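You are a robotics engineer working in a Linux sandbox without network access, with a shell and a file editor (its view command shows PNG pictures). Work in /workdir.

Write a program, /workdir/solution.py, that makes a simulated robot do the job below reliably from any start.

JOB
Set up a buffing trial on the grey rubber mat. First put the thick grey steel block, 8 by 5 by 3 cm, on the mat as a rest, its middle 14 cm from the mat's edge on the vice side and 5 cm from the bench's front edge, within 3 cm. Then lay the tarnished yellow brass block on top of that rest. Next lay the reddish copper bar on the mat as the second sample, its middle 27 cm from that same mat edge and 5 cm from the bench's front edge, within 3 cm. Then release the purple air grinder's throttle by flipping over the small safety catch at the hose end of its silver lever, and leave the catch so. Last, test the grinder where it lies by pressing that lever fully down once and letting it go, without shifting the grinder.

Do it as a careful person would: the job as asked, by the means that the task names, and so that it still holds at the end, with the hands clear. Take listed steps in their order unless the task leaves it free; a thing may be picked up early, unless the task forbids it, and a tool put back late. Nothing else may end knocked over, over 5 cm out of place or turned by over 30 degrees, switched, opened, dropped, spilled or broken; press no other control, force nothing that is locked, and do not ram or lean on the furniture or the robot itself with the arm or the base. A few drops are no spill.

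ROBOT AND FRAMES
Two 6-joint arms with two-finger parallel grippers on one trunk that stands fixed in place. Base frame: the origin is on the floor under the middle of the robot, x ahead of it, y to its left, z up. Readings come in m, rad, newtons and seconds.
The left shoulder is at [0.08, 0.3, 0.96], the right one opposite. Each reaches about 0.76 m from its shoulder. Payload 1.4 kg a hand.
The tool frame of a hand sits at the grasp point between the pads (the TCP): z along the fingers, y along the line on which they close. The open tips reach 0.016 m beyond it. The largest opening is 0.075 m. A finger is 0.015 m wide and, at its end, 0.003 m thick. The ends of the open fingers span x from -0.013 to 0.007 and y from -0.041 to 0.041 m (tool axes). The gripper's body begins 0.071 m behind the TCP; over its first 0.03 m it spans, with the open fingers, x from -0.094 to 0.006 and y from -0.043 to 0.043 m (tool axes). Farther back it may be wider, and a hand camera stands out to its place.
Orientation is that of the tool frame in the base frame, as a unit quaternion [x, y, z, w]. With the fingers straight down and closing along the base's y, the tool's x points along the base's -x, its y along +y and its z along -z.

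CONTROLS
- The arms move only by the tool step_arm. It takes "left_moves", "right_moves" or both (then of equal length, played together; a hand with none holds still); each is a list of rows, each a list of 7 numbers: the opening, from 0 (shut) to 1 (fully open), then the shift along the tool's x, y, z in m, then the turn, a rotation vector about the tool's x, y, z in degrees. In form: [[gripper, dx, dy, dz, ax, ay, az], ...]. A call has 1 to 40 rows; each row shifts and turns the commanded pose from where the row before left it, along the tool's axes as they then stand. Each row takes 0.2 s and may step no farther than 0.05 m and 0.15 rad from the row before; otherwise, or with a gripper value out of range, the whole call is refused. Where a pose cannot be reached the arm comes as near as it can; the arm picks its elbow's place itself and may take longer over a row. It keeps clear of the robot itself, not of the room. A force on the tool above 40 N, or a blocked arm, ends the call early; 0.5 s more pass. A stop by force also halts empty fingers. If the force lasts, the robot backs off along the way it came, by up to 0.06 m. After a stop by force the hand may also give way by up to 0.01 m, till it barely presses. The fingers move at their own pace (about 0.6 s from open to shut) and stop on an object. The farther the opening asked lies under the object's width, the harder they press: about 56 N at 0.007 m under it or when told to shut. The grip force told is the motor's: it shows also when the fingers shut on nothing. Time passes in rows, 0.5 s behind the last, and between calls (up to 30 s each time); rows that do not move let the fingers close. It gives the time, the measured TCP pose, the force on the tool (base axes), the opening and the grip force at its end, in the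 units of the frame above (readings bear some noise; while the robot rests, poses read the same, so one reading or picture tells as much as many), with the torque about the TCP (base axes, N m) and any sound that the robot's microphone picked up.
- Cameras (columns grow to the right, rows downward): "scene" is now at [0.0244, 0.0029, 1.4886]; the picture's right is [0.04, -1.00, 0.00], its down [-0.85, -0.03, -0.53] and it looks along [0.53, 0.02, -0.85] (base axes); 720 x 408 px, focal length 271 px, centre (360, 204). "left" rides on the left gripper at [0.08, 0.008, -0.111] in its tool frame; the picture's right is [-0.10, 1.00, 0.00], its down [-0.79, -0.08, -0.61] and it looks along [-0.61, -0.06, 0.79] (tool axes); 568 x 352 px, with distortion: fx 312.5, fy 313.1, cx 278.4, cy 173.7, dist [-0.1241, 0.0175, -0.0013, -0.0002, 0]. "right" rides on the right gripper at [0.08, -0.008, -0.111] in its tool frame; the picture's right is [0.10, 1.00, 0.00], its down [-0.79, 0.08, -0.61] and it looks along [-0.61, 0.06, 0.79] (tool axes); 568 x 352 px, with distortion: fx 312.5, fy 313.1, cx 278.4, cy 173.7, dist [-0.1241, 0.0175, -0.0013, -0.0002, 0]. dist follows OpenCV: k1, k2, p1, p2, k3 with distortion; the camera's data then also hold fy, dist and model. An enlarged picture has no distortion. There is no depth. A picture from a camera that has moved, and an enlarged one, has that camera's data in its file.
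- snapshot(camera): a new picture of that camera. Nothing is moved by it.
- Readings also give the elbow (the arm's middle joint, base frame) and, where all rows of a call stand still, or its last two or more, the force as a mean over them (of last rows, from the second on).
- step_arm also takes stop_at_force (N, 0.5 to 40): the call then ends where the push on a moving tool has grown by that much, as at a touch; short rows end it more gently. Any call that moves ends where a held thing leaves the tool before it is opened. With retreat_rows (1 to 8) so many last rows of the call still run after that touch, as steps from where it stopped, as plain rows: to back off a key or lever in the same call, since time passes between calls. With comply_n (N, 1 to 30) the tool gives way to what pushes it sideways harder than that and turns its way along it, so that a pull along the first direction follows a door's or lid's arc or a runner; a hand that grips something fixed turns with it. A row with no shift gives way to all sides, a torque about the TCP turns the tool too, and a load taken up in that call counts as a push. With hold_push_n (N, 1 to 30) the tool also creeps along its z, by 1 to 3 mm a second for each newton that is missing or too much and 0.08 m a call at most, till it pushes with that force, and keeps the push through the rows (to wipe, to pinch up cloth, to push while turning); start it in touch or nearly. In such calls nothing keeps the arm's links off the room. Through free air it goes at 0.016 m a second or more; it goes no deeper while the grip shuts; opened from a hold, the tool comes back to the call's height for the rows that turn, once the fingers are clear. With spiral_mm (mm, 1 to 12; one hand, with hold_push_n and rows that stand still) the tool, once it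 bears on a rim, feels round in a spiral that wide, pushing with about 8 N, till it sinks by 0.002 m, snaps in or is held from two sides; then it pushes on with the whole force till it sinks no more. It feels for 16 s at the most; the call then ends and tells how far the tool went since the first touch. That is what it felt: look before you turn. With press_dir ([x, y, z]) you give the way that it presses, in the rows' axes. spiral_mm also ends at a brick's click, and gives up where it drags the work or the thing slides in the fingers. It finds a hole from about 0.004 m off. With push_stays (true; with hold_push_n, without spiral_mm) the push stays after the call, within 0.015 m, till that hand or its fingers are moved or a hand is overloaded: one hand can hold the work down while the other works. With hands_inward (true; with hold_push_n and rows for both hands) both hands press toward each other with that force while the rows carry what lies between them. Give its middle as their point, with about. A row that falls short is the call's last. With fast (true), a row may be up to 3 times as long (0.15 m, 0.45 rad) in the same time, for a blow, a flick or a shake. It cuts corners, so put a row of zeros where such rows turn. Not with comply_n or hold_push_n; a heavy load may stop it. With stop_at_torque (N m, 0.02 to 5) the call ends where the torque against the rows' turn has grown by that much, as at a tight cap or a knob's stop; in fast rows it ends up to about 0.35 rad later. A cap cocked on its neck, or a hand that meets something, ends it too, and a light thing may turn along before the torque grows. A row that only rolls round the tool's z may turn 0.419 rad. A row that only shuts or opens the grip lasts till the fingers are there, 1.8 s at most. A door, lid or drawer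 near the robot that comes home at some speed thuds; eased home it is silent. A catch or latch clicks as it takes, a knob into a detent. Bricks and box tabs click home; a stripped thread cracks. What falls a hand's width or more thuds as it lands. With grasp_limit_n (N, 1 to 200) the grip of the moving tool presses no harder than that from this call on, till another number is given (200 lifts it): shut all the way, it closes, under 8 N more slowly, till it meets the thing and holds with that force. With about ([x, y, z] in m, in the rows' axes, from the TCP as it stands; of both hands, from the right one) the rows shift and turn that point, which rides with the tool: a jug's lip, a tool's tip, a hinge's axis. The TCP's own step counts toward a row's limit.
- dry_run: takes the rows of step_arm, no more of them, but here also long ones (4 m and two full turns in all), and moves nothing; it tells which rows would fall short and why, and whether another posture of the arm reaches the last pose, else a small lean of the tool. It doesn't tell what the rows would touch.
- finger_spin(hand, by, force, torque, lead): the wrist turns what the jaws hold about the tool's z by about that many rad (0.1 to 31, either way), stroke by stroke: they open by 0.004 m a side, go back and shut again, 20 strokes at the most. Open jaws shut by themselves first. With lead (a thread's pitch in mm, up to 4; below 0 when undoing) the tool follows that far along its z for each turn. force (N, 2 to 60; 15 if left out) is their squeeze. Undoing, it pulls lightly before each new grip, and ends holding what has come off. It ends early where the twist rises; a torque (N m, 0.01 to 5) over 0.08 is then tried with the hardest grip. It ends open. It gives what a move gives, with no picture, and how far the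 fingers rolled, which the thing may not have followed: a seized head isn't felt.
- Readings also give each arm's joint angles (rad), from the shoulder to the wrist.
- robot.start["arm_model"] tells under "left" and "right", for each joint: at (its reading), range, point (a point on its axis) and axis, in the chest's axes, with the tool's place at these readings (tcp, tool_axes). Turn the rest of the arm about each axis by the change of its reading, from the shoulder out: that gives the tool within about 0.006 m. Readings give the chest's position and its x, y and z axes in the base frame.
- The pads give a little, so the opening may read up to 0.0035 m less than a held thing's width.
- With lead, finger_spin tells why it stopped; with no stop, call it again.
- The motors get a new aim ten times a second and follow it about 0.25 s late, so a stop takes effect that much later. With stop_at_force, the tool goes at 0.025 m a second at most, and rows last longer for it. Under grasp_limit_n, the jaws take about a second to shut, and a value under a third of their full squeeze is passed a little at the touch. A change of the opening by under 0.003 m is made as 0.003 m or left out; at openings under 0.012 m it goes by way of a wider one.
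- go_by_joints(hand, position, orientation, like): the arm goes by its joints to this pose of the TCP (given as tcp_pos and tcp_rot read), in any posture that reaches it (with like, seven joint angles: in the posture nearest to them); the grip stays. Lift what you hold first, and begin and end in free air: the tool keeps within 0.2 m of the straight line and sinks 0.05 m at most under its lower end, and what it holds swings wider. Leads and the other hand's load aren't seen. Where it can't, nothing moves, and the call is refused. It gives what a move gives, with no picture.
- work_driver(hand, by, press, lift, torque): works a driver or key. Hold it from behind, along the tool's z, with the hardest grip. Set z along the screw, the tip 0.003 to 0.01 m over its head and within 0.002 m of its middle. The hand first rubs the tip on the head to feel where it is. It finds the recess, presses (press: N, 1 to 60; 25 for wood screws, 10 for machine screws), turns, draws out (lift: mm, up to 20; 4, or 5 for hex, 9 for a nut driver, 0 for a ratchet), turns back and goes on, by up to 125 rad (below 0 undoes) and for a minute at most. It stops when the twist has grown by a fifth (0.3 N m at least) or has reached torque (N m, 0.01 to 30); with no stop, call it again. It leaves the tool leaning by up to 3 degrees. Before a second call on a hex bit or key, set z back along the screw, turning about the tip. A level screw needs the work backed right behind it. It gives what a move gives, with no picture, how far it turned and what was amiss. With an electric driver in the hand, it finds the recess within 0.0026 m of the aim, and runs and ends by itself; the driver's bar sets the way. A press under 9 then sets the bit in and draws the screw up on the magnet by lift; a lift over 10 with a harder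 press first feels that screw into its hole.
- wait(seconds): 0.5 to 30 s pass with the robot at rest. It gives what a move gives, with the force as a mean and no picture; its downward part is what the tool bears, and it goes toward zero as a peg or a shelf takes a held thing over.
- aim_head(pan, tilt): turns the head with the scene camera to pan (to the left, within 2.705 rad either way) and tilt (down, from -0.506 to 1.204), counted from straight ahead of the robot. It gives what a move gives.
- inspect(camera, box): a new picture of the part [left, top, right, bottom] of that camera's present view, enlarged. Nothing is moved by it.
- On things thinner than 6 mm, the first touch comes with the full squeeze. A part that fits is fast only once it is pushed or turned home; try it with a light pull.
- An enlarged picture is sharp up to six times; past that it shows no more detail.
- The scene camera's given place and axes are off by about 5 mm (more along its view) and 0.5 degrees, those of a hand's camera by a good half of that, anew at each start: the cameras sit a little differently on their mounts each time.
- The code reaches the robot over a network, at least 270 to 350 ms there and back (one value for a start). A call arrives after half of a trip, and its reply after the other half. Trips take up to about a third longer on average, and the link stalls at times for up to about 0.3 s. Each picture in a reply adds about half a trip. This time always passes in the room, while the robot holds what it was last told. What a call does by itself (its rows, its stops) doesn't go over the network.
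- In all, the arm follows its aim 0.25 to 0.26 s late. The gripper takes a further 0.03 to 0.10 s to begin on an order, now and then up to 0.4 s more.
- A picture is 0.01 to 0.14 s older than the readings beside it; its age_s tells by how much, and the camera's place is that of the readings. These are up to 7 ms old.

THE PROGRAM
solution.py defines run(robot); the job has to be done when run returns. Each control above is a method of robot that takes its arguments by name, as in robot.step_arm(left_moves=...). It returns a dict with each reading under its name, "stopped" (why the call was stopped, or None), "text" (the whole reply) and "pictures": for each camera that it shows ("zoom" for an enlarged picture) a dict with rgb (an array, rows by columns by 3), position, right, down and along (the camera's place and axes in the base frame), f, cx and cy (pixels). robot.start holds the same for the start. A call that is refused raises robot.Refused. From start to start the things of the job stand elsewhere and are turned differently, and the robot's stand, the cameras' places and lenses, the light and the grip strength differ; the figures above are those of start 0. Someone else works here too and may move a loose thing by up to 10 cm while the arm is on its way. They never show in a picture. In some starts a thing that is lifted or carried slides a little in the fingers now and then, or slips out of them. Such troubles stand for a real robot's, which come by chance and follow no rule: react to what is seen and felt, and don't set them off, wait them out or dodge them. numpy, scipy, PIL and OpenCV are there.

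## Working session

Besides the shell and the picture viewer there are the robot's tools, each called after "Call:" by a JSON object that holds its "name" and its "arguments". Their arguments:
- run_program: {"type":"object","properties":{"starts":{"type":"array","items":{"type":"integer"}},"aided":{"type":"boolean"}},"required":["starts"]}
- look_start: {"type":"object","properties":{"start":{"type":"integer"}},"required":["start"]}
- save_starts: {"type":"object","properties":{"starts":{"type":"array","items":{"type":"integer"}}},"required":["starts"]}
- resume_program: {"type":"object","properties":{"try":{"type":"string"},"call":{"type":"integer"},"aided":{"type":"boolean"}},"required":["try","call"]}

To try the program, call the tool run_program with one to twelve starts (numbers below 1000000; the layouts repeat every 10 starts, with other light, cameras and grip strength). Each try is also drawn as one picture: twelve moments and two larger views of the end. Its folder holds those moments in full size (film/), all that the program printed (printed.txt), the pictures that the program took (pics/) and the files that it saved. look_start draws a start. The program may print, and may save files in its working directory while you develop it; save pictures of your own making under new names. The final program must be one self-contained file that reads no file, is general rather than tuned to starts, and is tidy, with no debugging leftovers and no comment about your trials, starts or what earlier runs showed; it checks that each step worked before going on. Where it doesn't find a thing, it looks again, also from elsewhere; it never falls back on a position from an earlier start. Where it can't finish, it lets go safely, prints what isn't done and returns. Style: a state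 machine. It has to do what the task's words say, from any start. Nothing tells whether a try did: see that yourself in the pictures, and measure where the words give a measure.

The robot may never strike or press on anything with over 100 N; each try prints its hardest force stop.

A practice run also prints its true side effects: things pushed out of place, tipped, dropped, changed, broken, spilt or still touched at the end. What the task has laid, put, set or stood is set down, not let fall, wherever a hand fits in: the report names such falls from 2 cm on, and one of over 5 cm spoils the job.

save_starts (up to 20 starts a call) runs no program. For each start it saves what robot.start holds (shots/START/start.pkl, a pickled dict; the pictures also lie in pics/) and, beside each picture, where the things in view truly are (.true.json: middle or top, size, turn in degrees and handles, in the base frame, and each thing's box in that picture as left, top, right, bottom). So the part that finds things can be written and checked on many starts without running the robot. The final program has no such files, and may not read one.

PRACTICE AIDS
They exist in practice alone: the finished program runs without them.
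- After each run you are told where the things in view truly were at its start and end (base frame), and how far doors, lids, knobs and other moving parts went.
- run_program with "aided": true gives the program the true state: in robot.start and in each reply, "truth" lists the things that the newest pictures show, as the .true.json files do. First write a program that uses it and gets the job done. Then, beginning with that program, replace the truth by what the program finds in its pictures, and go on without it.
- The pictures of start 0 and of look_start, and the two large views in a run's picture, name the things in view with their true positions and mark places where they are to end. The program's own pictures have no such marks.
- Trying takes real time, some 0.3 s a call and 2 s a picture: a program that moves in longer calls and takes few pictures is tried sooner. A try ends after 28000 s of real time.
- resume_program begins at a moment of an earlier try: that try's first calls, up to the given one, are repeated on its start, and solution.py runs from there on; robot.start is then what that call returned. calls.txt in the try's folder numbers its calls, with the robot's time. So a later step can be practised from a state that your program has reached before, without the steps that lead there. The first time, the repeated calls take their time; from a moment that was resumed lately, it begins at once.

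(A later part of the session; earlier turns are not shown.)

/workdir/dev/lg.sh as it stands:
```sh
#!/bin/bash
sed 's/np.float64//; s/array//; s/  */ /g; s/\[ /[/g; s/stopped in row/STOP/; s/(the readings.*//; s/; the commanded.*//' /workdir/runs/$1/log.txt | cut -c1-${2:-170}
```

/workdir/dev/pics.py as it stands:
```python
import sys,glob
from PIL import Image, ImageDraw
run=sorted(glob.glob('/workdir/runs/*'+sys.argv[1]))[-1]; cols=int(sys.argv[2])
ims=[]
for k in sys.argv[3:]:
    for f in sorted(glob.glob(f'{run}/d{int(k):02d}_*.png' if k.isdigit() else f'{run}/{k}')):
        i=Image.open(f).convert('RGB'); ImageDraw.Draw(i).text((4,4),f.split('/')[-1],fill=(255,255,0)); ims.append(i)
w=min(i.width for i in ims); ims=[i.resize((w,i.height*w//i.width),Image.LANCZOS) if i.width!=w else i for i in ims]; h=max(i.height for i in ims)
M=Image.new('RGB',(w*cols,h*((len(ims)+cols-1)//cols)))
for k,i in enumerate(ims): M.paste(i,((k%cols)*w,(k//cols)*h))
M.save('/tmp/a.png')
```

```bash
cd /workdir; cat src/a_head.py; cat dev/t_plan.py; cat dev/py.sh
```

```text
"""Sets up a buffing trial: steel rest, brass block, copper bar, safety catch, throttle test.

The head camera finds the things on the bench. Before each contact, the hand's own camera is
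matched to them, which tells how far the hand truly is from its readings.
"""
import itertools
import re
from dataclasses import dataclass, field

import cv2
import numpy as np
from scipy import ndimage
from scipy.optimize import least_squares
from scipy.sparse.csgraph import dijkstra
from scipy.spatial.transform import Rotation

BENCH_Z = 0.88
MAT_Z = BENCH_Z + 0.008
UP = np.array([0.0, 0.0, 1.0])
SIZES = {"steel": (0.08, 0.05, 0.03), "brass": (0.06, 0.03, 0.02), "copper": (0.09, 0.025, 0.016)}
WEIGHTS = {"steel": 9.24, "brass": 3.0, "copper": 3.14}  # N


# ---------------------------------------------------------------- geometry

def turn(vector):
    """Rotation matrix of a rotation vector (rad); a stack of vectors gives a stack."""
    return Rotation.from_rotvec(vector).as_matrix()


def turn_vector(matrix):
    return Rotation.from_matrix(matrix).as_rotvec()


def yawed(angle):
    return turn(np.multiply.outer(angle, UP))


def unit(vector):
    return vector / np.linalg.norm(vector, axis=-1, keepdims=True)


def wrap(angle, period=2 * np.pi):
    return (angle + period / 2) % period - period / 2


@dataclass
class Pose:
    """A place and its axes (the columns of R)."""
    p: np.ndarray
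    R: np.ndarray

    def __matmul__(self, other):
        return Pose(self.p + self.R @ other.p, self.R @ other.R)

    def inverse(self):
        return Pose(-self.R.T @ self.p, self.R.T)

    def to_world(self, points):
        return np.asarray(points) @ self.R.T + self.p

    def to_local(self, points):
        return (np.asarray(points) - self.p) @ self.R

    def moved(self, shift):
        return Pose(self.p + shift, self.R)

    def nudged(self, step, about):
        """Shifted by step[:3] and turned by step[3:] about a point, in the world's axes."""
        spin = cv2.Rodrigues(np.asarray(step[3:], float))[0]
        return Pose(about + spin @ (self.p - about) + step[:3], spin @ self.R)

    @property
    def yaw(self):
        return np.arctan2(self.R[1, 0], self.R[0, 0])


@dataclass
class Box:
    pose: Pose
    size: np.ndarray

    SIGNS = np.array(list(itertools.product((-1, 1), repeat=3)))

    @property
    def top(self):
        return self.pose.p[2] + self.size[2] / 2

    @property
    def bottom(self):
        return self.pose.p[2] - self.size[2] / 2

    def corners(self):
        return self.pose.to_world(self.SIGNS * self.size / 2)

    def distance(self, points):
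        over = np.abs(self.pose.to_local(points)) - self.size / 2
        return np.linalg.norm(np.maximum(over, 0), axis=-1) + np.minimum(over.max(axis=-1), 0)

    def edges(self, eye):
        """The edges seen from eye, and for each how far it can be trusted."""
        half = self.size / 2
        local_eye = self.pose.to_local(eye)
        found, weights = [], []
        for along in range(3):
            a, b = (along + 1) % 3, (along + 2) % 3
            for sa, sb in itertools.product((-1, 1), repeat=2):
                facing = int(sa * local_eye[a] > half[a]) + int(sb * local_eye[b] > half[b])
                if facing:
                    ends = np.zeros((2, 3))
                    ends[:, along] = -0.88 * half[along], 0.88 * half[along]
                    ends[:, a], ends[:, b] = sa * (half[a] - 0.0004), sb * (half[b] - 0.0004)
                    found.append(self.pose.to_world(ends))
                    weights.append(1.0 if facing == 1 else 0.35)
        return np.array(found), np.array(weights)

for k in range(10):
  b,arms=world(k,False)
  out=[]
  for name in SIZES:
    for it in range(3):
        t=time.time(); m=plan_move(b,arms,arms,name,0); g=m.grip
        c=(best_pick(b,name,g.square())[0],grip_costs(b,name,g.square(),[m.target])[0])
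        b.pieces[name]=m.target
        out.append(f"{name[0]}:{g.arm.side[0]}q{g.quarter} t{np.degrees(g.tilt):.0f} s{np.degrees(g.skew):.0f} l{np.degrees(g.lean):.0f}{'N' if g.slack<0.01 else ''} c{c[0]:.0f}+{c[1]:.0f}"+('' if b.in_place(name) else ' R')+f" {time.time()-t:.0f}s")
        if b.in_place(name): break
  print(k,*out,sep=' | ')
#!/bin/bash
# usage: py.sh script.py [args]
cd /workdir; s=$1; shift
cat src/*.py dev/draw.py $s > /tmp/_run_$$.py; python /tmp/_run_$$.py "$@"
```

```bash
cd /workdir; cat src/f_bench.py; cat dev/draw.py
```

```text
# ---------------------------------------------------------------- the bench and the head camera

GOALS = {"steel": (0.05, -0.14), "copper": (0.05, -0.27)}


@dataclass
class Bench:
    """What has been seen, all in the head camera's reckoning."""
    mat: Pose
    edge: Pose
    vice: Pose
    grey: np.ndarray
    overview: View
    grinder: Pose = None
    lean: float = None
    pieces: dict = field(default_factory=dict)

    def level(self, points, margin=0.0):
        """The height of what lies flat under these points: bench, mat or the vice's plate."""
        on_mat, on_plate = self.mat.to_local(points), self.vice.to_local(points)
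        return np.select([(on_mat[..., 0] > -margin) & (on_mat[..., 1] < margin),
                          (on_plate[..., 0] < 0.185 + margin) & (np.abs(on_plate[..., 1]) < 0.104 + margin)],
                         [MAT_Z, BENCH_Z + 0.005], BENCH_Z)

    def support(self, name, box):
        """The height at which a piece rests here; with one end propped up, at its middle."""
        steel = self.pieces.get("steel")
        if name != "steel" and steel and (np.abs(steel.pose.to_local(box.pose.p)) < steel.size / 2)[:2].all():
            return steel.top
        middle = float(self.level(box.pose.p))
        return (middle + max(middle, self.level(box.corners(), -0.003).max())) / 2

    def goal(self, name):
        if name == "brass":
            return self.pieces["steel"].pose.p
        return self.edge.to_world((*GOALS[name], 0))

    def miss(self, name):
        return np.linalg.norm((self.pieces[name].pose.p - self.goal(name))[:2])

    def in_place(self, name):
        if name not in self.pieces or (name == "brass" and "steel" not in self.pieces):
            return False
        level = self.pieces["steel"].top if name == "brass" else MAT_Z
        return abs(self.pieces[name].bottom - level) < 0.005 and self.miss(name) < (0.014 if name == "brass" else 0.02)

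    def stacked(self, name):
        return name in self.pieces and self.pieces[name].bottom > MAT_Z + 0.01

    def missing(self):
        return [name for name in SIZES if name not in self.pieces] + ["grinder"] * (not self.grinder or self.lean is None)

    def things(self, without=()):
        boxes = [box for name, box in self.pieces.items() if name not in without]
        if self.grinder and "grinder" not in without:
            boxes += grinder_boxes(self.grinder)
        return boxes + ([] if "vice" in without else vice_boxes(self.vice))

    def slab(self):
        return span_box(self.edge, (0, 1), (-1.2, 1.2), (-0.2, MAT_Z - BENCH_Z))

    def clutter(self):
        """The back of the bench, where other work stands."""
        return span_box(self.edge, (0.24, 1), (-1.2, 1.2), (0, 0.3))

    def in_sight(self, points, eye, without):
        sights = np.linspace(points, eye, 60)[1:]
        return np.all([box.distance(sights).min(axis=0) > 0 for box in self.things(without)], axis=0)

    def grinder_support(self, view):
        """How firmly the picture shows the grinder at its known place, and which share of it is in view."""
        eye = self.grinder.to_local(view.pose.p)
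        lines = np.concatenate([grinder_outline(eye)[0], lever_outline(eye)[0]])
        lines, weights = split(self.grinder.to_world(lines), np.ones(len(lines)), 0.015)
        clear = self.in_sight(lines.mean(axis=1), view.pose.p, ("grinder",))
        if not clear.any():
            return 0.0, 0.0
        firm, seen = edge_support(view, lines[clear], weights[clear])
        return firm, seen * clear.mean()

    def landmarks(self, eye, without=()):
        """The edges that a camera at eye should see, and their weights."""
        plate = tuple(part[:2] for part in vice_outline(None))
        groups = [("mat", self.mat, mat_outline), ("vice", self.vice, lambda _: split(*plate))]
        if self.grinder:
            groups += [("grinder", self.grinder, outline) for outline in (grinder_outline, lever_outline)]
        for name, box in self.pieces.items():
            groups.append((name, box.pose, Box(flat_pose(0, 0, 0, 0), box.size).edges))
        all_lines, all_weights = [], []
        for name, pose, outline in groups:
            if name not in without:
                lines, weights = outline(pose.to_local(eye))
                lines = pose.to_world(lines)
                clear = self.in_sight(lines.mean(axis=1), eye, (name, *without))
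                all_lines += list(lines[clear])
                all_weights += list(weights[clear])
        return np.array(all_lines).reshape(-1, 2, 3), np.array(all_weights)

    def grey_in(self, view):
        """The mat's grey in another camera, from how its colours differ from the head camera's."""
        points = level_grid(self.edge, np.arange(0.01, 0.24, 0.008), np.arange(-0.34, 0.2, 0.008))
        here, there = view.project(points), self.overview.project(points)
        both = view.shows(here) & self.overview.shows(there)
        if both.sum() < 30:
            return self.grey
        cast = sample(view.tones, here[both]) - sample(self.overview.tones, there[both])
        return self.grey + np.clip(np.median(cast, axis=0)[1:], -0.12, 0.12)

    def settled(self, view, name, box):
        """The box slid along its line of sight until it rests on what is under it."""
        for _ in range(2):
            ray = box.pose.p - view.pose.p
            box = Box(box.pose.moved(ray * (self.support(name, box) - box.bottom) / ray[2]), box.size)
        return box

    def candidates(self, view, name, size, centre, radius, grey):
        """Places where the piece may lie in this picture, the likeliest first, with their fit."""
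        poses = top_candidates(view, name, size, BENCH_Z + 0.004, centre, radius, grey, 7)
        if name != "steel" and "steel" in self.pieces:
            steel = self.pieces["steel"]
            poses += top_candidates(view, name, size, steel.top, steel.pose.p, 0.04, grey, 2)
        found = []
        for pose in poses:
            box, fit = fit_piece(view, name, self.settled(view, name, Box(pose, size)), grey)
            free = all(other.distance(box.pose.p) > 0.005 for other in self.things((name, "steel")))
            if free and 0 < self.edge.to_local(box.pose.p)[0] < 0.29:
                found.append((box, fit))
        return sorted(found, key=lambda entry: -entry[1])

    def note_grinder(self, view, rough, grey):
        self.grinder, lean = fit_grinder(view, rough, grey)
        self.lean = self.lean if lean is None else lean

    def note_missing(self, view, centre):
        """Takes what is missing from a hand's picture, if it shows there."""
        grey = self.grey_in(view)
        for name in self.missing():
            if name == "grinder":
                rough = find_sleeve(view, self.edge, grey)
                if rough:
                    self.note_grinder(view, rough, grey)
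                continue
            found = [entry for size in resting_sizes(name) for entry in self.candidates(view, name, size, centre, 0.16, grey)]
            box, fit = max(found, key=lambda entry: entry[1], default=(None, 0.0))
            if fit > 0.72:
                self.pieces[name] = box


class Head:
    """Surveys the bench with the head camera."""

    PANS = (0.0, -0.25, 0.25, -0.6, 0.6)

    def __init__(self, robot):
        self.robot = robot
        self.wide = None

    def zoom(self, points):
        pixels, shape = self.wide.project(points), self.wide.shape
        half = shape / 2 * np.clip((np.ptp(pixels, axis=0) / shape).max(), 1 / 6, 1)
        middle = np.clip((pixels.min(axis=0) + pixels.max(axis=0)) / 2, half, shape - half)
        box = [int(side) for side in (*(middle - half), *(middle + half))]
        return View(self.robot.inspect(camera="scene", box=box)["pictures"]["zoom"])

    def overview(self, corner):
        return self.zoom(corner.to_world([(-0.03, -0.37, 0), (-0.03, 0.4, 0), (0.32, 0, 0)]))

    def find_bench(self, skip=0):
        for pan in np.roll(self.PANS, -skip).tolist():
            self.robot.aim_head(pan=pan, tilt=0.85)
            self.wide = View(self.robot.snapshot(camera="scene")["pictures"]["scene"])
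            mat = find_mat_corner(self.wide)
            if not mat:
                continue
            view = self.overview(mat)
            mat, firm, _ = fit_flat(view, mat, mat_outline, (7, 3, 2))
            edge = find_bench_frame(view, mat)
            if firm < 0.6 or not edge:
                continue
            patch = level_grid(mat, np.arange(0.02, 0.25, 0.01), np.arange(-0.3, -0.02, 0.01))
            grey = np.median(sample(view.tones, view.project(patch)), axis=(0, 1))[1:]
            vice = find_vice(view, edge, grey)
            if vice:
                close = self.zoom(vice.to_world([(-0.06, 0.06, 0.15), (0, -0.11, 0), (0.19, 0, 0.12)]))
                vice = fit_flat(close, vice, vice_outline, (8, 4, 2), (0.005, 0.005, 1e-5, 0.015))[0]
                return Bench(mat, edge, vice, grey, view)
        raise Setback("the mat and the vice were not found")

    def confirm(self, bench, name, box):
        """A close look at where a piece is thought to be."""
        view = self.zoom(box.corners())
        for other, cover in bench.pieces.items():
            if other != name and cover.top > box.top + 0.005:
                view.hide(cover.corners())
        box, _ = fit_piece(view, name, box, bench.grey, (12, 6, 3))
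        return fit_piece(view, name, bench.settled(view, name, box), bench.grey, (4, 3, 2))

    def find_piece(self, bench, name):
        """The piece's likeliest place; a poorer fit will do at or near the one last known."""
        known = bench.pieces.get(name)

        def rated(box):
            box, fit = self.confirm(bench, name, box)
            moved = np.linalg.norm(box.pose.p - known.pose.p) if known else 1.0
            return fit + np.interp(moved, (0.012, 0.02, 0.11, 0.16), (0.22, 0.12, 0.12, 0.0)), box

        areas = [(size, bench.edge.to_world((0.12, -0.03, 0)), 0.36) for size in resting_sizes(name)]
        best = rated(known) if known else (0.0, None)
        if best[0] < 1.02:
            for size, centre, radius in ([(known.size, known.pose.p, 0.11)] if known else []) + areas:
                for box, fit in bench.candidates(bench.overview, name, size, centre, radius, bench.grey)[:3]:
                    if fit > 0.4 and best[0] < 1.02:
                        best = max(best, rated(box), key=lambda entry: entry[0])
                if best[0] > 0.78:
                    break
        return best[1] if best[0] > 0.68 else None

    def survey(self, bench):
        """Looks for the loose things anew; those not seen are struck off."""
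        bench.overview = self.overview(bench.mat)
        bench.grinder, rough = None, find_sleeve(bench.overview, bench.edge, bench.grey)
        if rough:
            bench.note_grinder(self.zoom(rough.to_world([(-0.2, 0, 0), (0.1, 0, 0)])), rough, bench.grey)
        for name in filter(bench.stacked, SIZES):
            bench.pieces[name], _ = self.confirm(bench, name, bench.pieces[name])
        for name in SIZES:
            box = self.find_piece(bench, name)
            bench.pieces.pop(name, None)
            if box:
                bench.pieces[name] = box
import pickle, json, time, sys
from PIL import Image
np.set_printoptions(precision=4, suppress=True, linewidth=200)
def draw(view, lines, pose=None, col=(0,255,0), im=None, k=2):
    if im is None: im=cv2.resize(view.rgb,None,fx=k,fy=k,interpolation=cv2.INTER_CUBIC)
    for e in view.project(np.array(lines),pose):
        e=((e+0.5)*k-0.5)*16
        if np.abs(e).max()<1e6: cv2.line(im,tuple(e[0].astype(int)),tuple(e[1].astype(int)),col,1,cv2.LINE_AA,4)
    return im
def sheet(ims,cols,path='/tmp/a.png'):
    w=max(i.shape[1] for i in ims); h=max(i.shape[0] for i in ims)
    M=np.zeros((h*((len(ims)+cols-1)//cols),w*cols,3),np.uint8)
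    for k,i in enumerate(ims): M[(k//cols)*h:(k//cols)*h+i.shape[0],(k%cols)*w:(k%cols)*w+i.shape[1]]=i
    Image.fromarray(M).save(path)
NAMES={'steel':'rough steel block','brass':'tarnished brass block','copper':'tarnished copper bar'}
def true_box(truth,name):
    t=[t for t in truth if t['name']==NAMES[name]]
    if not t: return None
    t=t[0]
    return Box(Pose(np.array(t['centre']),yawed(np.radians(t['yaw']))),np.array(t['size']))
import glob, os
def load_pic(path):
    d=json.load(open(path[:-4]+'.json')); d['rgb']=np.array(Image.open(path).convert('RGB')); return d
def layout(k):
    T={}
    for kk in (k%10,k%10+10):
        for c in ['scene','left','right']:
            for t in json.load(open(f'/workdir/shots/{kk}/pics/000_{c}.true.json'))['things']:
                if 'centre' in t: T.setdefault(t['name'],t)
    return list(T.values())
def stand(k):
    m=[t for t in layout(k) if t['name']=='rubber bench mat'][0]['centre']
    return np.array([m[0]-0.631,m[1]+0.244,0])
class FakeArm:
    pose=Arm.pose
def unflat(b):
    P=lambda q:None if q is None else Pose(*q)
    return Bench(P(b['mat']),P(b['edge']),P(b['vice']),b['grey'],None,P(b['grinder']),None,{n:Box(P(x[0]),x[1]) for n,x in b['pieces'].items()})
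def matches(run):
    out=[]
    for tag,m in pickle.load(open(sorted(glob.glob(f'/workdir/runs/*{run}'))[-1]+'/log.pkl','rb')):
        if tag!='match': continue
        p,R=m['pose']; v=View(dict(rgb=m['rgb'],f=m['f'],cx=m['centre'][0]+.5,cy=m['centre'][1]+.5,position=p,right=R[:,0],down=R[:,1],along=R[:,2])); v.hidden=m['hidden'].astype(np.float32)
        a=FakeArm(); a.reading=Pose(*m['reading']); a.error=m['error']; a.matched=m['matched']; a.side=m['side']; a.mount=m['mount']; a.width=m['width']
        out.append((a,v,unflat(m['bench']),m['focus'],m['without']))
    return out
class FakeRobot: pass
def world(k,done=True):
    rb=FakeRobot(); rb.start=pickle.load(open(f'/workdir/shots/{k}/start.pkl','rb')); o=stand(k)
    arms=[Arm(rb,s) for s in ('left','right')]
    P=lambda x,y,z,a: flat_pose(x+o[0],y+o[1],z,np.radians(a))
    b=Bench(P(.4047,.116,MAT_Z,-1),P(.4,.116,BENCH_Z,0),P(.4,.438,BENCH_Z,0),np.array([-0.05,-0.04]),None,P(.557,.026,AXIS_Z,78),CATCH_LOCKED,{n:true_box(layout(k),n) for n in SIZES})
    if done:
        for n in SIZES:
            for it in range(3):
                b.pieces[n]=plan_move(b,arms,arms,n,0).target
                if b.in_place(n): break
    return b,arms
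def mk(r):
    v=View(dict(rgb=r['rgb'],f=r['f'],cx=r['centre'][0]+.5,cy=r['centre'][1]+.5,position=r['pose'][0],right=r['pose'][1][:,0],down=r['pose'][1][:,1],along=r['pose'][1][:,2]))
    if 'hidden' in r: v.hidden=r['hidden'].astype(np.float32)
    return v
def kept(run): return pickle.load(open(sorted(glob.glob(f'/workdir/runs/*{run}'))[-1]+'/log.pkl','rb'))
def roll_of(g): return round(np.degrees(np.arctan2(g.R[2,1],g.R[2,2])),1)
```

```bash
cd /workdir; cat src/e_arm.py; dev/lg.sh 039_start58 170 | sed -n 1,200p | grep -n -B14 -A8 "not in the hand"
```

```text
# ---------------------------------------------------------------- moving an arm

class Setback(Exception):
    """A step did not go as planned; the state machine looks again and retries."""


class Arm:
    """One arm. Its methods take true poses; `error` is how far these lie from the readings.
    `aim` is the reading asked for, `command` the same with allowances for friction and for `push`."""

    FLEX = 0.055  # the share of the arm's give that its readings miss

    def __init__(self, robot, side):
        self.robot, self.side = robot, side
        self.linkage = Linkage(robot.start["arm_model"][side], np.array(robot.start["chest position"]))
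        self.error, self.mount = np.zeros(6), np.zeros(3)
        self.matched = self.halted = False
        self.take(robot.start)
        self.opening = self.width
        self.resume()

    def resume(self):
        """Goes on from where the arm was halted."""
        self.aim = self.command = self.reading
        self.push, self.sliding = np.zeros(3), np.zeros(6)

    def take(self, reply):
        def of(key):
            return np.array(reply[f"{self.side}_{key}"], float)
        self.reading = Pose(of("tcp_pos"), Rotation.from_quat(of("tcp_rot")).as_matrix())
        self.width = float(of("width"))
        self.clicked = any(line.startswith("heard") and "click" in line for line in reply.get("text", "").splitlines())

    @property
    def pose(self):
        pose = self.linkage.braced(self.reading, -self.FLEX * self.push)
        return pose.nudged(self.error, pose.p)

    @property
    def tip(self):
        return self.pose.to_world(TIP)

    def as_read(self, p, R):
        return p - self.error[:3], turn(-self.error[3:]) @ R

    def solve(self, p, R):
        return self.linkage.solve(*self.as_read(p, R))

    def rows(self, aims, pushes):
        """The rows for these aims and pushes, each with the state that it leaves the arm in.
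        The allowance for friction is changed over gradually, lest the arm jump."""
        last, former, turning, sliding = self.command, self.aim, self.sliding, self.sliding
        waiting = list(zip(aims, pushes))
        while waiting or np.abs(turning - sliding).max() > 0.01:
            aim, push = waiting.pop(0) if waiting else (former, pushes[-1])
            turning, former = self.linkage.sliding(turning, former, aim), aim
            sliding = sliding + np.clip(turning - sliding, -0.5, 0.5)
            for command in map(Pose, *between(last, self.linkage.braced(aim, push * (1 + self.FLEX), sliding), 0.045, 0.14)):
                step, last = last.inverse() @ command, command
                row = [self.opening / FULL_OPENING, *step.p.tolist(), *np.degrees(turn_vector(step.R)).tolist()]
                yield row, (command, aim, push, sliding)

    def play(self, aims, pushes=None, **options):
        """Goes through these aims, exerting one push (N) at each or else the present one."""
        steps = list(self.rows(aims, [self.push] * len(aims) if pushes is None else pushes))
        for first in range(0, len(steps), 40):
            rows, states = zip(*steps[first:first + 40])
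            try:
                reply = self.robot.step_arm(**{f"{self.side}_moves": list(rows)}, **options)
            except self.robot.Refused as refusal:
                raise Setback(f"a move was refused: {refusal}") from refusal
            self.take(reply)
            if reply["stopped"]:
                self.halted = True
                self.resume()
                raise Setback(f"the {self.side} arm was {reply['stopped']}")
            short = re.search(r"out of reach.*?row (\d+)", reply["text"])
            played = int(short[1]) if short else len(rows)
            self.command, self.aim, self.push, self.sliding = states[played - 1]
            if played < len(rows) and np.linalg.norm(self.aim.p - aims[-1].p) > 0.01:
                raise Setback(f"the {self.side} arm cannot reach that far")

    def follow(self, route, step=0.025):
        """Moves through true poses in free air, easing in and out of each leg. A hand that rests
        far from its aim shows that a stop has left the command elsewhere than reckoned."""
        drift = self.aim.inverse() @ self.reading
        astray = np.linalg.norm(drift.p) > 0.015 or np.linalg.norm(turn_vector(drift.R)) > 0.05
        if self.halted and astray and not self.push.any():
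            self.resume()
        aims, last = [], self.aim
        for pose in route:
            goal = Pose(*self.as_read(pose.p, pose.R))
            spin = turn_vector(goal.R @ last.R.T)
            size = max(np.linalg.norm(goal.p - last.p) / step, np.linalg.norm(spin) / min(0.12, 5 * step))
            paces = np.ones(max(1, int(np.ceil(size + 0.8 * (size > 1)))))
            paces[[0, -1]] = 0.6 if len(paces) > 2 else 1
            for share in np.cumsum(paces) / paces.sum():
                aims.append(Pose(last.p + share * (goal.p - last.p), turn(share * spin) @ last.R))
            last = goal
        self.play(aims)

    def aims_toward(self, goal, gain, step):
        lack = np.r_[goal.p - self.pose.p, turn_vector(goal.R @ self.pose.R.T)]
        return list(map(Pose, *between(self.aim, self.aim.nudged(gain * lack, self.aim.p), step, 0.04)))

    def close_in(self, goal, gain=1.0, step=0.005, **options):
        """Moves on by what the readings still lack of the goal, which works off the joints' lag.
        An overshoot shows that the allowance for friction is too large."""
        lack = goal.p - self.pose.p
        self.play(self.aims_toward(goal, gain, step), **options)
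        size = np.linalg.norm(lack)
        if size < 0.012 and (self.pose.p - goal.p) @ lack > 0.002 * size:
            self.linkage.drag = max(0.4, 0.8 * self.linkage.drag)

    def settle(self, goal, within=0.0015, tries=3):
        for _ in range(tries):
            miss = np.linalg.norm(goal.p - self.pose.p)
            if miss > 0.03:
                raise Setback(f"the {self.side} hand does not get where it is sent")
            if miss > within:
                self.close_in(goal, 0.8)

    def approach(self, contact, back=(0.03, 0.008)):
        """Goes in along the fingers, feeling for anything in the way."""
        for distance in back:
            self.close_in(contact.moved(-distance * contact.R[:, 2]), stop_at_force=25)
        self.close_in(contact, stop_at_force=25)
        self.settle(contact, tries=2)

    def lift(self, level, height, weight):
        """Takes up a load's weight and raises it, all in one call: a call that ends with much
        push on a load that still touches counts as blocked."""
        count = 3 + int(weight / 0.7)
        rising = between(self.aim, Pose(*self.as_read(level.p + 0.004 * UP, level.R)), 1, 0.012)
        aims = list(map(Pose, *rising))
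        aims += [aims[-1]] * (count - len(aims))
        pushes = list(np.linspace(self.push, weight * UP, len(aims) + 1)[1:])
        aims += [aims[-1].moved(z * UP) for z in np.linspace(0, height - 0.004, 7)[1:]]
        self.play(aims, pushes + [weight * UP] * 6)

    def bear_down(self, poses, forces):
        """Goes through true poses, pressing down with one force (N) at each."""
        self.play([Pose(*self.as_read(pose.p, pose.R)) for pose in poses], np.outer(forces, -UP))

    def relax(self, aims=()):
        """Goes through these aims, then lets the push die away; so a load comes to rest softly."""
        shares = 1 - np.linspace(0, 1, 3 + int(np.linalg.norm(self.push) / 0.8))[1:] ** 1.5
        self.play([*aims] + [aims[-1] if aims else self.aim] * len(shares),
                  np.outer(np.r_[np.ones(len(aims)), shares], self.push))

    def lower(self):
        """Goes down until the load is borne by something."""
        for _ in range(12):
            height = self.pose.p[2]
            self.play([self.aim.moved(-z * UP) for z in (0.004, 0.008, 0.012, 0.016)])
            if height - self.pose.p[2] < 0.004:
                return

    def rest(self):
        """Waits until the hand has stopped swinging."""
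        for _ in range(4):
            before = self.reading.p
            self.take(self.robot.wait(seconds=0.5))
            if np.linalg.norm(self.reading.p - before) < 0.001:
                return

    def set_opening(self, opening):
        self.opening = float(np.clip(opening, 0, FULL_OPENING))
        self.play([self.aim])

    def parked(self, swing=1.0):
        """A pose drawn back from the bench and swung outward, out of the head camera's way."""
        heading = swing * np.radians(55) * np.sign(self.linkage.base[1])
        place = self.linkage.base + yawed(heading) @ (0.21 + 0.02 * swing, 0, 0.10)
        return Pose(place, aimed(heading, np.radians(20))).nudged(self.error, place)

    def withdraw(self):
        """The first move, before anything is known: straight back from the bench, up, then aside."""
        self.set_opening(0.03)
        ahead = self.parked(0.0)
        back = Pose(np.array([ahead.p[0], *self.pose.p[1:]]), self.pose.R)
        self.follow([back, Pose(np.array([*back.p[:2], ahead.p[2]]), ahead.R), self.parked(0.5), self.parked()])

80-PLAN copper left q 0 t49 s0 l0 to [50. -270. 16.] -61 1s
81- t182.0 l set_opening<look_out n1 p[192.6 493. 1060. ] lag[0.4 3.4 1.1][0.3 -0.4 0.3] w75.0 T[618. 291. 888.]
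82- t189.2 l follow<travel n25 p[540.7 294.8 1023.7] lag[-1.8 0.7 -0.7][-0.1 -0.1 0.2] w75.0 T[618. 291. 888.]
83-MATCH d14 True firm 0.96 err [4.9 4.6 2.6][-2.6 -2.2 0.1] 1.8s
84-REFIND copper (([-0.1, -0.8, -0. ]), (-0.3), np.float64(0.92))
85-PLAN copper left q 0 t49 s0 l0 to [50. -270. 16.] -61 1s
86- t194.5 l set_opening<reach n1 p[544.8 298.5 1026.7] lag[-2.4 1. -1.3][-0.1 0.4 0.2] w46.0 T[618. 291. 888.]
87- t197.3 l follow<travel n5 p[572.8 295.9 934. ] lag[-1.3 2.3 -0.7][0.5 -0.3 0.1] w46.0 T[519. 292. 888.]
88-MATCH d15 True firm 0.71 err [8.2 6.5 4.2][-2.5 -2.4 -0.1] 3.1s
89-REFIND copper (([0., 0., 0.]), (0.0), np.float64(0.23))
90- t203.7 l close_in<approach n6 p[596.4 293.5 914.7] lag[-1.7 2.3 -1. ][0.5 0.2 0.2] w46.0 T[519. 292. 888.]
91- t205.6 l close_in<approach n5 p[613.1 293.2 901.1] lag[-1.9 2. -0.4][0.5 0.2 0.2] w46.0 T[519. 292. 888.]
92- t206.8 l close_in<approach n2 p[618.5 293.8 895. ] lag[-2.8 2.3 -0.7][0.4 0.3 0.2] w46.0 T[519. 292. 888.]
93- t208.2 l set_opening<grip n1 p[619.6 293.5 894.7] lag[-1.7 2. -1. ][0.3 0.3 0.3] w0.0 T[519. 292. 888.]
94:PRINT grip: the copper is not in the hand
95- t209.5 l relax<recover n2 p[619.7 293.5 894.8] lag[-1.6 2. -0.9][0.3 0.2 0.3] w0.0 T[519. 292. 888.]
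96- t211.3 l set_opening<let_go n1 p[619.6 293.7 894.9] lag[-1.7 2.2 -0.8][0.4 0.2 0.2] w45.8 T[519. 292. 888.]
97- t213.4 l follow<park n6 p[580.6 295.3 939. ] lag[-1.2 1.4 -0.7][0. -0.1 0.3] w45.8 T[519. 292. 888.]
98- t220.3 l follow<travel n23 p[197.9 496.1 1063.5] lag[-2.3 1.2 -0.6][0.1 0. 0.2] w45.8 T[519. 292. 888.]
99- confirm brass 0.98 [0.1 -0. 0. ]
100- confirm steel 0.91 [-0.1 0. 0. ]
101- confirm brass 0.98 [0.1 0. 0. ]
102- confirm copper 0.1 [4.5 5.2 0. ]
```

```bash
cd /workdir; cat src/g_sight.py; python dev/pics.py 039_start58 2 14 15
```

```text
# ---------------------------------------------------------------- the hand cameras

def finger_outline(opening):
    """The fingers' edges near their tips, in the tool frame."""
    lines = []
    for side in (-1, 1):
        inner = side * opening / 2
        lines += [[(0.006, inner + side * 0.0032, 0.011), (0.006, inner + side * 0.007, -0.015)],
                  [(-0.037, inner, -0.024), (-0.0055, inner, 0.011)]][::side]
    return np.array(lines)


def hand_picture(arm):
    """A picture from the hand and its camera's pose in the tool frame."""
    arm.rest()
    height, width = np.shape(arm.robot.start["pictures"][arm.side]["rgb"])[:2]
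    view = View(arm.robot.inspect(camera=arm.side, box=[0, 0, width, height])["pictures"]["zoom"])
    return view, arm.reading.inverse() @ view.pose


def calibrate_mount(arm):
    """Finds where the camera sits on the hand, from the dark open fingers before a lighter ground."""
    view, camera = hand_picture(arm)
    lines = finger_outline(arm.width)
    points = np.linspace(lines[:, 0], lines[:, 1], 10, axis=1)
    ends = view.project(lines, camera)
    normals = unit(ends[:, 1] - ends[:, 0])[:, ::-1] * (-1, 1)
    others = ends.mean(axis=1)[[1, 0, 3, 2]]
    normals *= np.sign(((ends.mean(axis=1) - others) * normals).sum(axis=1))[:, None]
    ticks = np.arange(-0.009, 0.0091, 0.0006)
    mounts = np.array(list(itertools.product(ticks, ticks, ticks)))
    pixels = view.project(points - mounts[:, None, None], camera)
    light = view.tones[..., 0]
    step = sample(light, pixels + 1.5 * normals[:, None]) - sample(light, pixels - 1.5 * normals[:, None])
    score = np.tanh(step / 0.4).mean(axis=(1, 2)) - 0.004 * ((mounts / 0.003) ** 2).sum(axis=1)
    if score.max() < 0.3:
        return False
    arm.mount = fit_edges(view, lines, np.ones(4), camera.moved, np.full(3, 0.003), mounts[score.argmax()], (2, 2))
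    return True


def hand_view(arm):
    """The hand's picture at the pose now believed, with the hand itself masked out."""
    view, camera = hand_picture(arm)
    view.pose = arm.pose @ camera.moved(arm.mount)
    for side in (-1, 1):
        for upper, lower in zip(FINGER, FINGER[1:]):
            view.hide(arm.pose.to_world([(x, side * (arm.width / 2 + out), z) for z, far, thick in (upper, lower)
                                         for x in (0.006, far) for out in (0, thick)]))
    view.hide(arm.pose.to_world(list(itertools.product((-0.094, 0.008), (-0.06, 0.06), (-0.052, -0.1)))))
    return view


def likely_shifts(view, lines, weights, reach=50, count=4):
    """The shifts in the picture that lay these lines best on its edges."""
    ends = view.project(lines)
    score = np.zeros((2 * reach + 1,) * 2, np.float32)
    for (a, b), weight in zip(ends, weights):
        length = np.linalg.norm(b - a)
        points = np.linspace(a, b, int(np.clip(length / 5, 2, 30)))
        points = points[view.shows(points, -reach / 2)]
        if len(points) > 1:
            normal = np.float32((b - a)[::-1] * (-1, 1) / length)
            slope = view.slopes[0] * normal[0] + view.slopes[1] * normal[1]
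            slope *= 1 - view.hidden[..., None]
            patches = [cv2.getRectSubPix(slope, score.shape, tuple(point.tolist())) for point in points]
            firm = firmness(np.mean(patches, axis=0) * 0.6)
            score += weight * np.sqrt(len(points)) * ndimage.maximum_filter(firm, 5)
    score = cv2.GaussianBlur(score, (0, 0), 2)
    shifts = []
    for _ in range(count):
        row, column = np.unravel_index(score.argmax(), score.shape)
        shifts.append(np.array([column - reach, row - reach]))
        score[max(row - 8, 0):row + 9, max(column - 8, 0):column + 9] = 0
    return shifts


def match_hand(arm, view, bench, focus, without=()):
    """Lays the known edges on the hand's picture and so corrects the hand's pose and the view's."""
    lines, weights = bench.landmarks(view.pose.p, without)
    ahead = (view.pose.to_local(lines)[..., 2] > 0.04).all(axis=1)
    lines, weights = lines[ahead], weights[ahead]
    weights = weights / (1 + (np.linalg.norm(lines.mean(axis=1) - focus, axis=1) / 0.25) ** 2)
    tcp, depth = arm.pose.p, view.pose.to_local(focus)[2]

    def camera_at(step):
        return view.pose.nudged(step, tcp)

    def attempt(shift, reaches):
        start = np.r_[-view.pose.R[:, :2] @ shift * depth / view.f, 0, 0, 0]
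        step = fit_edges(view, lines, weights, camera_at, spread, start, reaches)
        firm, _ = edge_support(view, lines, weights, camera_at(step))
        return firm - 0.004 * ((step / spread) ** 2).sum(), step

    spread = np.repeat((0.004, 0.008) if arm.matched else (0.01, 0.04), 3)
    shifts = [np.zeros(2)] + likely_shifts(view, lines, weights)
    fit, step = max((attempt(shift, reaches) for shift in shifts for reaches in ((12, 8, 5, 3, 2), (5, 3, 2))),
                    key=lambda entry: entry[0])
    if fit < (0.55 if arm.matched else 0.62):
        return False
    arm.error = np.r_[arm.error[:3] + step[:3], turn_vector(turn(step[3:]) @ turn(arm.error[3:]))]
    arm.matched = True
    view.pose = camera_at(step)
    return True


def refind_piece(view, bench, name):
    """The piece where the hand's matched picture shows it; None if it is not near its known place.
    In glare or shade a faint outline there will do, as long as it shows nowhere else."""
    known, grey = bench.pieces[name], bench.grey_in(view)
    box, fit = fit_piece(view, name, known, grey, (4, 3, 2), spread=(0.004, 0.004, 1e-5, 0.06))
    if fit < 0.85:
        others = bench.candidates(view, name, known.size, known.pose.p, 0.07, grey)
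        if others and others[0][1] > max(fit + 0.1, 0.65):
            box, fit = others[0]
    if fit < 0.55:
        return known if fit > 0.3 else None
    return Box(Pose(box.pose.p, yawed(known.pose.yaw + wrap(box.pose.yaw - known.pose.yaw, np.pi))), known.size)


def refind_load(arm, view, load):
    """The held piece in the tool frame, after it may have slid or swung between the pads."""
    camera = arm.pose.inverse() @ view.pose
    lines, weights = load.edges(camera.p)

    def motion(state):
        return np.array([state[0], state[1], state[2], 0, state[3], 0])
    fits = []
    for sink, swing in itertools.product((0.0, 0.005, 0.01), (0.0, -0.2, 0.2)):
        start = np.r_[arm.pose.R.T @ (-sink * UP), swing]
        state = fit_edges(view, lines, weights, lambda state: camera.nudged(-motion(state), load.pose.p),
                          np.array([0.005, 0.001, 0.005, 0.1]), start, (12, 7, 4, 2))
        box = Box(load.pose.nudged(motion(state), load.pose.p), load.size)
        fits.append((edge_support(view, *box.edges(camera.p), camera)[0] - 0.2 * abs(state[3]), box))
    firm, box = max(fits, key=lambda entry: entry[0])
    return box if firm > 0.6 else load
```

View /tmp/a.png

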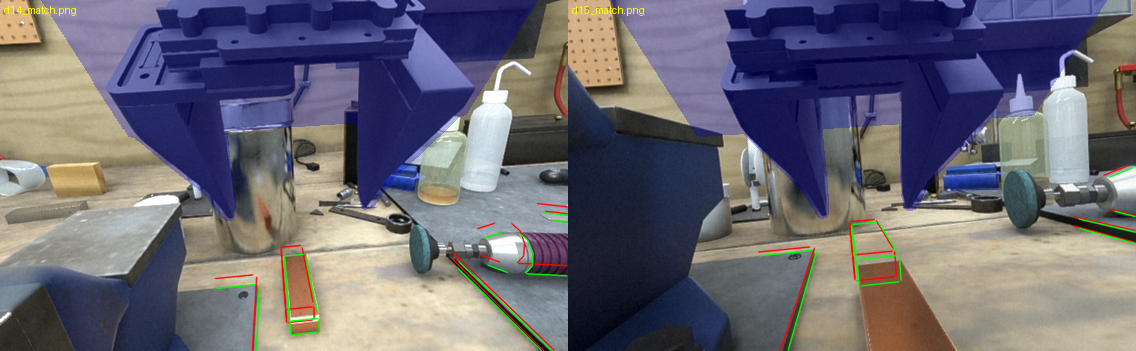

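```bash
cd /workdir; ls runs | tr '\n' ' ' | cut -c1-3000; echo; cat dev/trace.py; sed -n 1,80p dev/dbg.py
```

```text
002_start5 003_start0 004_start0 005_start5 006_start20 006_start21 006_start22 006_start23 006_start24 006_start25 006_start26 006_start27 006_start28 006_start29 007_start2 008_start2 009_start2 010_start2 011_start2 012_start2 013_start2 014_start15 014_start2 014_start21 015_start2 016_start2 017_start2 017_start20 018_start2 019_start2 019_start5 020_start20 021_start20 021_start21 021_start23 021_start5 022_start20 022_start21 022_start5 023_start20 024_start20 025_start0 025_start5 026_start3 026_start31 026_start32 026_start5 027_start5 028_start5 029_start31 030_start3 030_start31 030_start32 030_start5 031_start3 031_start31 031_start32 031_start44 031_start46 031_start5 032_start5 033_start5 034_start5 035_start5 036_start3 037_start3 038_start5 039_start50 039_start51 039_start56 039_start57 039_start58 039_start59 

def _state(arm,g,tag=''):
    T={x['name']:x for x in arm.reply.get('truth') or []}
    txt=[l for l in arm.reply['text'].split('\n') if not l.startswith(('left_','right_','clock','chest','head','left joints','right joints','pictures','stops so'))]
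    c=T.get('throttle safety catch',{}); d=T.get('air die grinder',{}).get('centre'); d and _T.setdefault('g0',d); d=d or (0,0,0)
    say('  ',tag,'tip',g.to_local(arm.tip if tag in('twist','leave') or arm.width<0.05 else arm.pose.to_world(FINGER_BACK))*1000,'w%.1f'%(arm.width*1000),'F%.1f'%np.linalg.norm(arm.push),np.array(arm.reply[arm.side+'_ft_force']),'c',c.get('now'),'l',T.get('throttle lever',{}).get('now'),'g',(np.array(d)-_T.get('g0',d))@g.R*1000,'roll',round(np.degrees(np.arcsin(c.get('axis',(0,0,0))[2]))),*txt)
def _p2(r,t,arm,*a,**k):
    fr=_sys._getframe(2); names=[]
    while fr: names.append(fr.f_code.co_name); fr=fr.f_back
    for n in ('twist_catch','leave_catch','press','steer_to'):
        if n in names: _state(arm,rolled(_T['job'].bench.grinder,0),n[:5]); break
_wrap(Arm,'play',_p2)
_wrap(None,'plan_touch',lambda r,t,*a: say('TOUCH',r[0].side,Rotation.from_matrix(r[1].R).as_euler('ZXY',degrees=True)))
def experiment(robot):
    job=_T['job']=Job(robot); job.SETBACKS=_T.get('setbacks',5); job.run()


# ======== development harness ========
import pickle as _pk, sys as _sys, time as _time, traceback as _tb
from PIL import Image as _Im
np.set_printoptions(precision=1, suppress=True, linewidth=250)
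_F=open('log.txt','w'); LOG=[]; _N=[0]; _T={}
def say(*a,**k): print(*a,file=_F,flush=True,**k)
def keep(tag, r):
    LOG.append((tag, r)); return r
def _draw(view, lines, pose=None, col=(0,255,0), im=None):
    if im is None:
        im=view.rgb.copy(); m=view.hidden>0.5; im[m]=(im[m]*0.7+np.array([0,0,60])).astype(np.uint8)
    if len(lines):
      for e in view.project(np.array(lines),pose):
        if np.abs(e).max()<1e4: cv2.line(im,tuple((e[0]*16).astype(int)),tuple((e[1]*16).astype(int)),col,1,cv2.LINE_AA,4)
    return im
def _save(im,tag,flip=True):
    _N[0]+=1; _Im.fromarray(im[::-1,::-1] if flip else im).save(f'd{_N[0]:02d}_{tag}.png'); return f'd{_N[0]:02d}'
def _wrap(owner,name,after):
    g=globals(); f=g[name] if owner is None else getattr(owner,name)
    def w(*a,**k):
        t=_time.time()
        try: r=f(*a,**k)
        except Setback:
            if name=='play': after(None,0,*a,**k)
            raise
        after(r,_time.time()-t,*a,**k); return r
    w.__name__=name
    if owner is None: g[name]=w
    else: setattr(owner,name,w)
_take=Arm.take
def _tk(self,reply): _take(self,reply); self.reply=reply
Arm.take=_tk
def _play(r,t,arm,cmds,*a,**k):
    fr=_sys._getframe(2); names=[]
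    while fr and len(names)<2:
        if fr.f_code.co_name not in('w','<lambda>'): names.append(fr.f_code.co_name)
        fr=fr.f_back
    rp=arm.reply
    txt=[l for l in rp['text'].split('\n') if not l.startswith(('left_','right_','clock','chest','head','left joints','right joints','pictures','stopped'))]
    tr=''
    for x in rp.get('truth') or []:
        if x['name']==_T.get('watch') and 'centre' in x: tr=f"T{np.array(x['centre'])*1000}"
    say(f" t{rp['clock']:5.1f} {arm.side[0]} {'<'.join(names)[:22]} n{len(cmds)} p{arm.pose.p*1000} lag{(arm.reading.p-cmds[-1].p)*1000}{np.degrees(turn_vector(arm.reading.R@cmds[-1].R.T))} w{arm.width*1000:.1f}",rp['stopped'] or '', *txt,tr)
_wrap(Arm,'play',_play)
import copy as _cp
_mh=match_hand
def match_hand(arm,view,bench,focus,without=(),**k):
    keep('match',dict(rgb=view.rgb,f=view.f,centre=view.centre,pose=(view.pose.p,view.pose.R),hidden=view.hidden>0.5,reading=(arm.reading.p,arm.reading.R),error=arm.error,matched=arm.matched,focus=focus,without=without,bench=_flat(bench),side=arm.side,mount=arm.mount,width=arm.width))
    before=view.pose; t=_time.time(); r=_mh(arm,view,bench,focus,without,**k)
    L,w=bench.landmarks(view.pose.p,without); ok=(view.pose.to_local(L)[...,2]>0.04).all(axis=1); L,w=L[ok],w[ok]
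    n=_save(_draw(view,L,im=_draw(view,L,before,(255,0,0))),'match')
    say(f"MATCH {n} {r} firm {edge_support(view,L,w)[0]:.2f} err {arm.error[:3]*1000}{np.degrees(arm.error[3:])} {_time.time()-t:.1f}s"); return r
def _flat(b):
    P=lambda q:None if q is None else (q.p,q.R)
    return dict(mat=P(b.mat),edge=P(b.edge),vice=P(b.vice),grinder=P(b.grinder),grey=b.grey,pieces={n:(P(x.pose),x.size) for n,x in b.pieces.items()})
def _refind(r,t,view,bench,name):
    k=bench.pieces[name]
    say('REFIND',name,None if r is None else ((r.pose.p-k.pose.p)*1000,round(np.degrees(r.pose.yaw-k.pose.yaw),1),round(fit_piece(view,name,r,bench.grey_in(view),(2,2))[1],2)))
_wrap(None,'refind_piece',_refind)
def _load(r,t,arm,view,load):
    cam=arm.pose.inverse()@view.pose
    n=_save(_draw(view,r.edges(cam.p)[0],cam,im=_draw(view,load.edges(cam.p)[0],cam,(255,0,0))),'load')
    say('LOAD',n,(arm.pose.R@(r.pose.p-load.pose.p))*1000,np.degrees(turn_vector(r.pose.R@load.pose.R.T)),round(edge_support(view,*r.edges(cam.p),cam)[0],2))
_wrap(None,'refind_load',_load)
_hp=hand_picture
def hand_picture(arm,*a,**k):
    r=_hp(arm,*a,**k); _T['pic']=r; return r
def _mount(r,t,arm):
    v,cam=_T['pic']; n=_save(_draw(v,finger_outline(arm.width),cam.moved(arm.mount)),'mount'); say('MOUNT',n,arm.side,r,arm.mount*1000)
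_wrap(None,'calibrate_mount',_mount)
def _survey(r,t,head,b):
    v=b.overview; L=b.landmarks(v.pose.p)[0]; n=_save(_draw(v,np.concatenate([L,b.vice.to_world(vice_outline(None)[0])])),'survey',False)
    say('SURVEY',n,f'{t:.0f}s','edge',b.edge.p*1000,round(np.degrees(b.edge.yaw),1),'vice',b.edge.to_local(b.vice.p)*1000,'grinder',b.grinder and (b.edge.to_local(b.grinder.p)*1000,'%.0f roll %.0f lean %s'%(np.degrees(b.grinder.yaw),np.degrees(np.arcsin(b.grinder.R[2,1])),None if b.lean is None else round(np.degrees(b.lean)))),*[f"{k}{b.edge.to_local(x.pose.p)*1000}{np.degrees(wrap(x.pose.yaw,np.pi)):.0f}" for k,x in b.pieces.items()])
_wrap(Head,'survey',_survey)
def _plan(m,t,b,arms,takers,name,*a):
    _T['watch']={'steel':'rough steel block','brass':'tarnished brass block','copper':'tarnished copper bar'}[name]
    g=m.grip; say('PLAN',name,g.arm.side,'q',g.quarter,'t%.0f s%.0f l%.0f'%tuple(np.degrees([g.tilt,g.skew,g.lean])),'to',b.edge.to_local(m.target.pose.p)*1000,round(np.degrees(m.target.pose.yaw)),f'{t:.0f}s')
_wrap(None,'plan_move',_plan)
```

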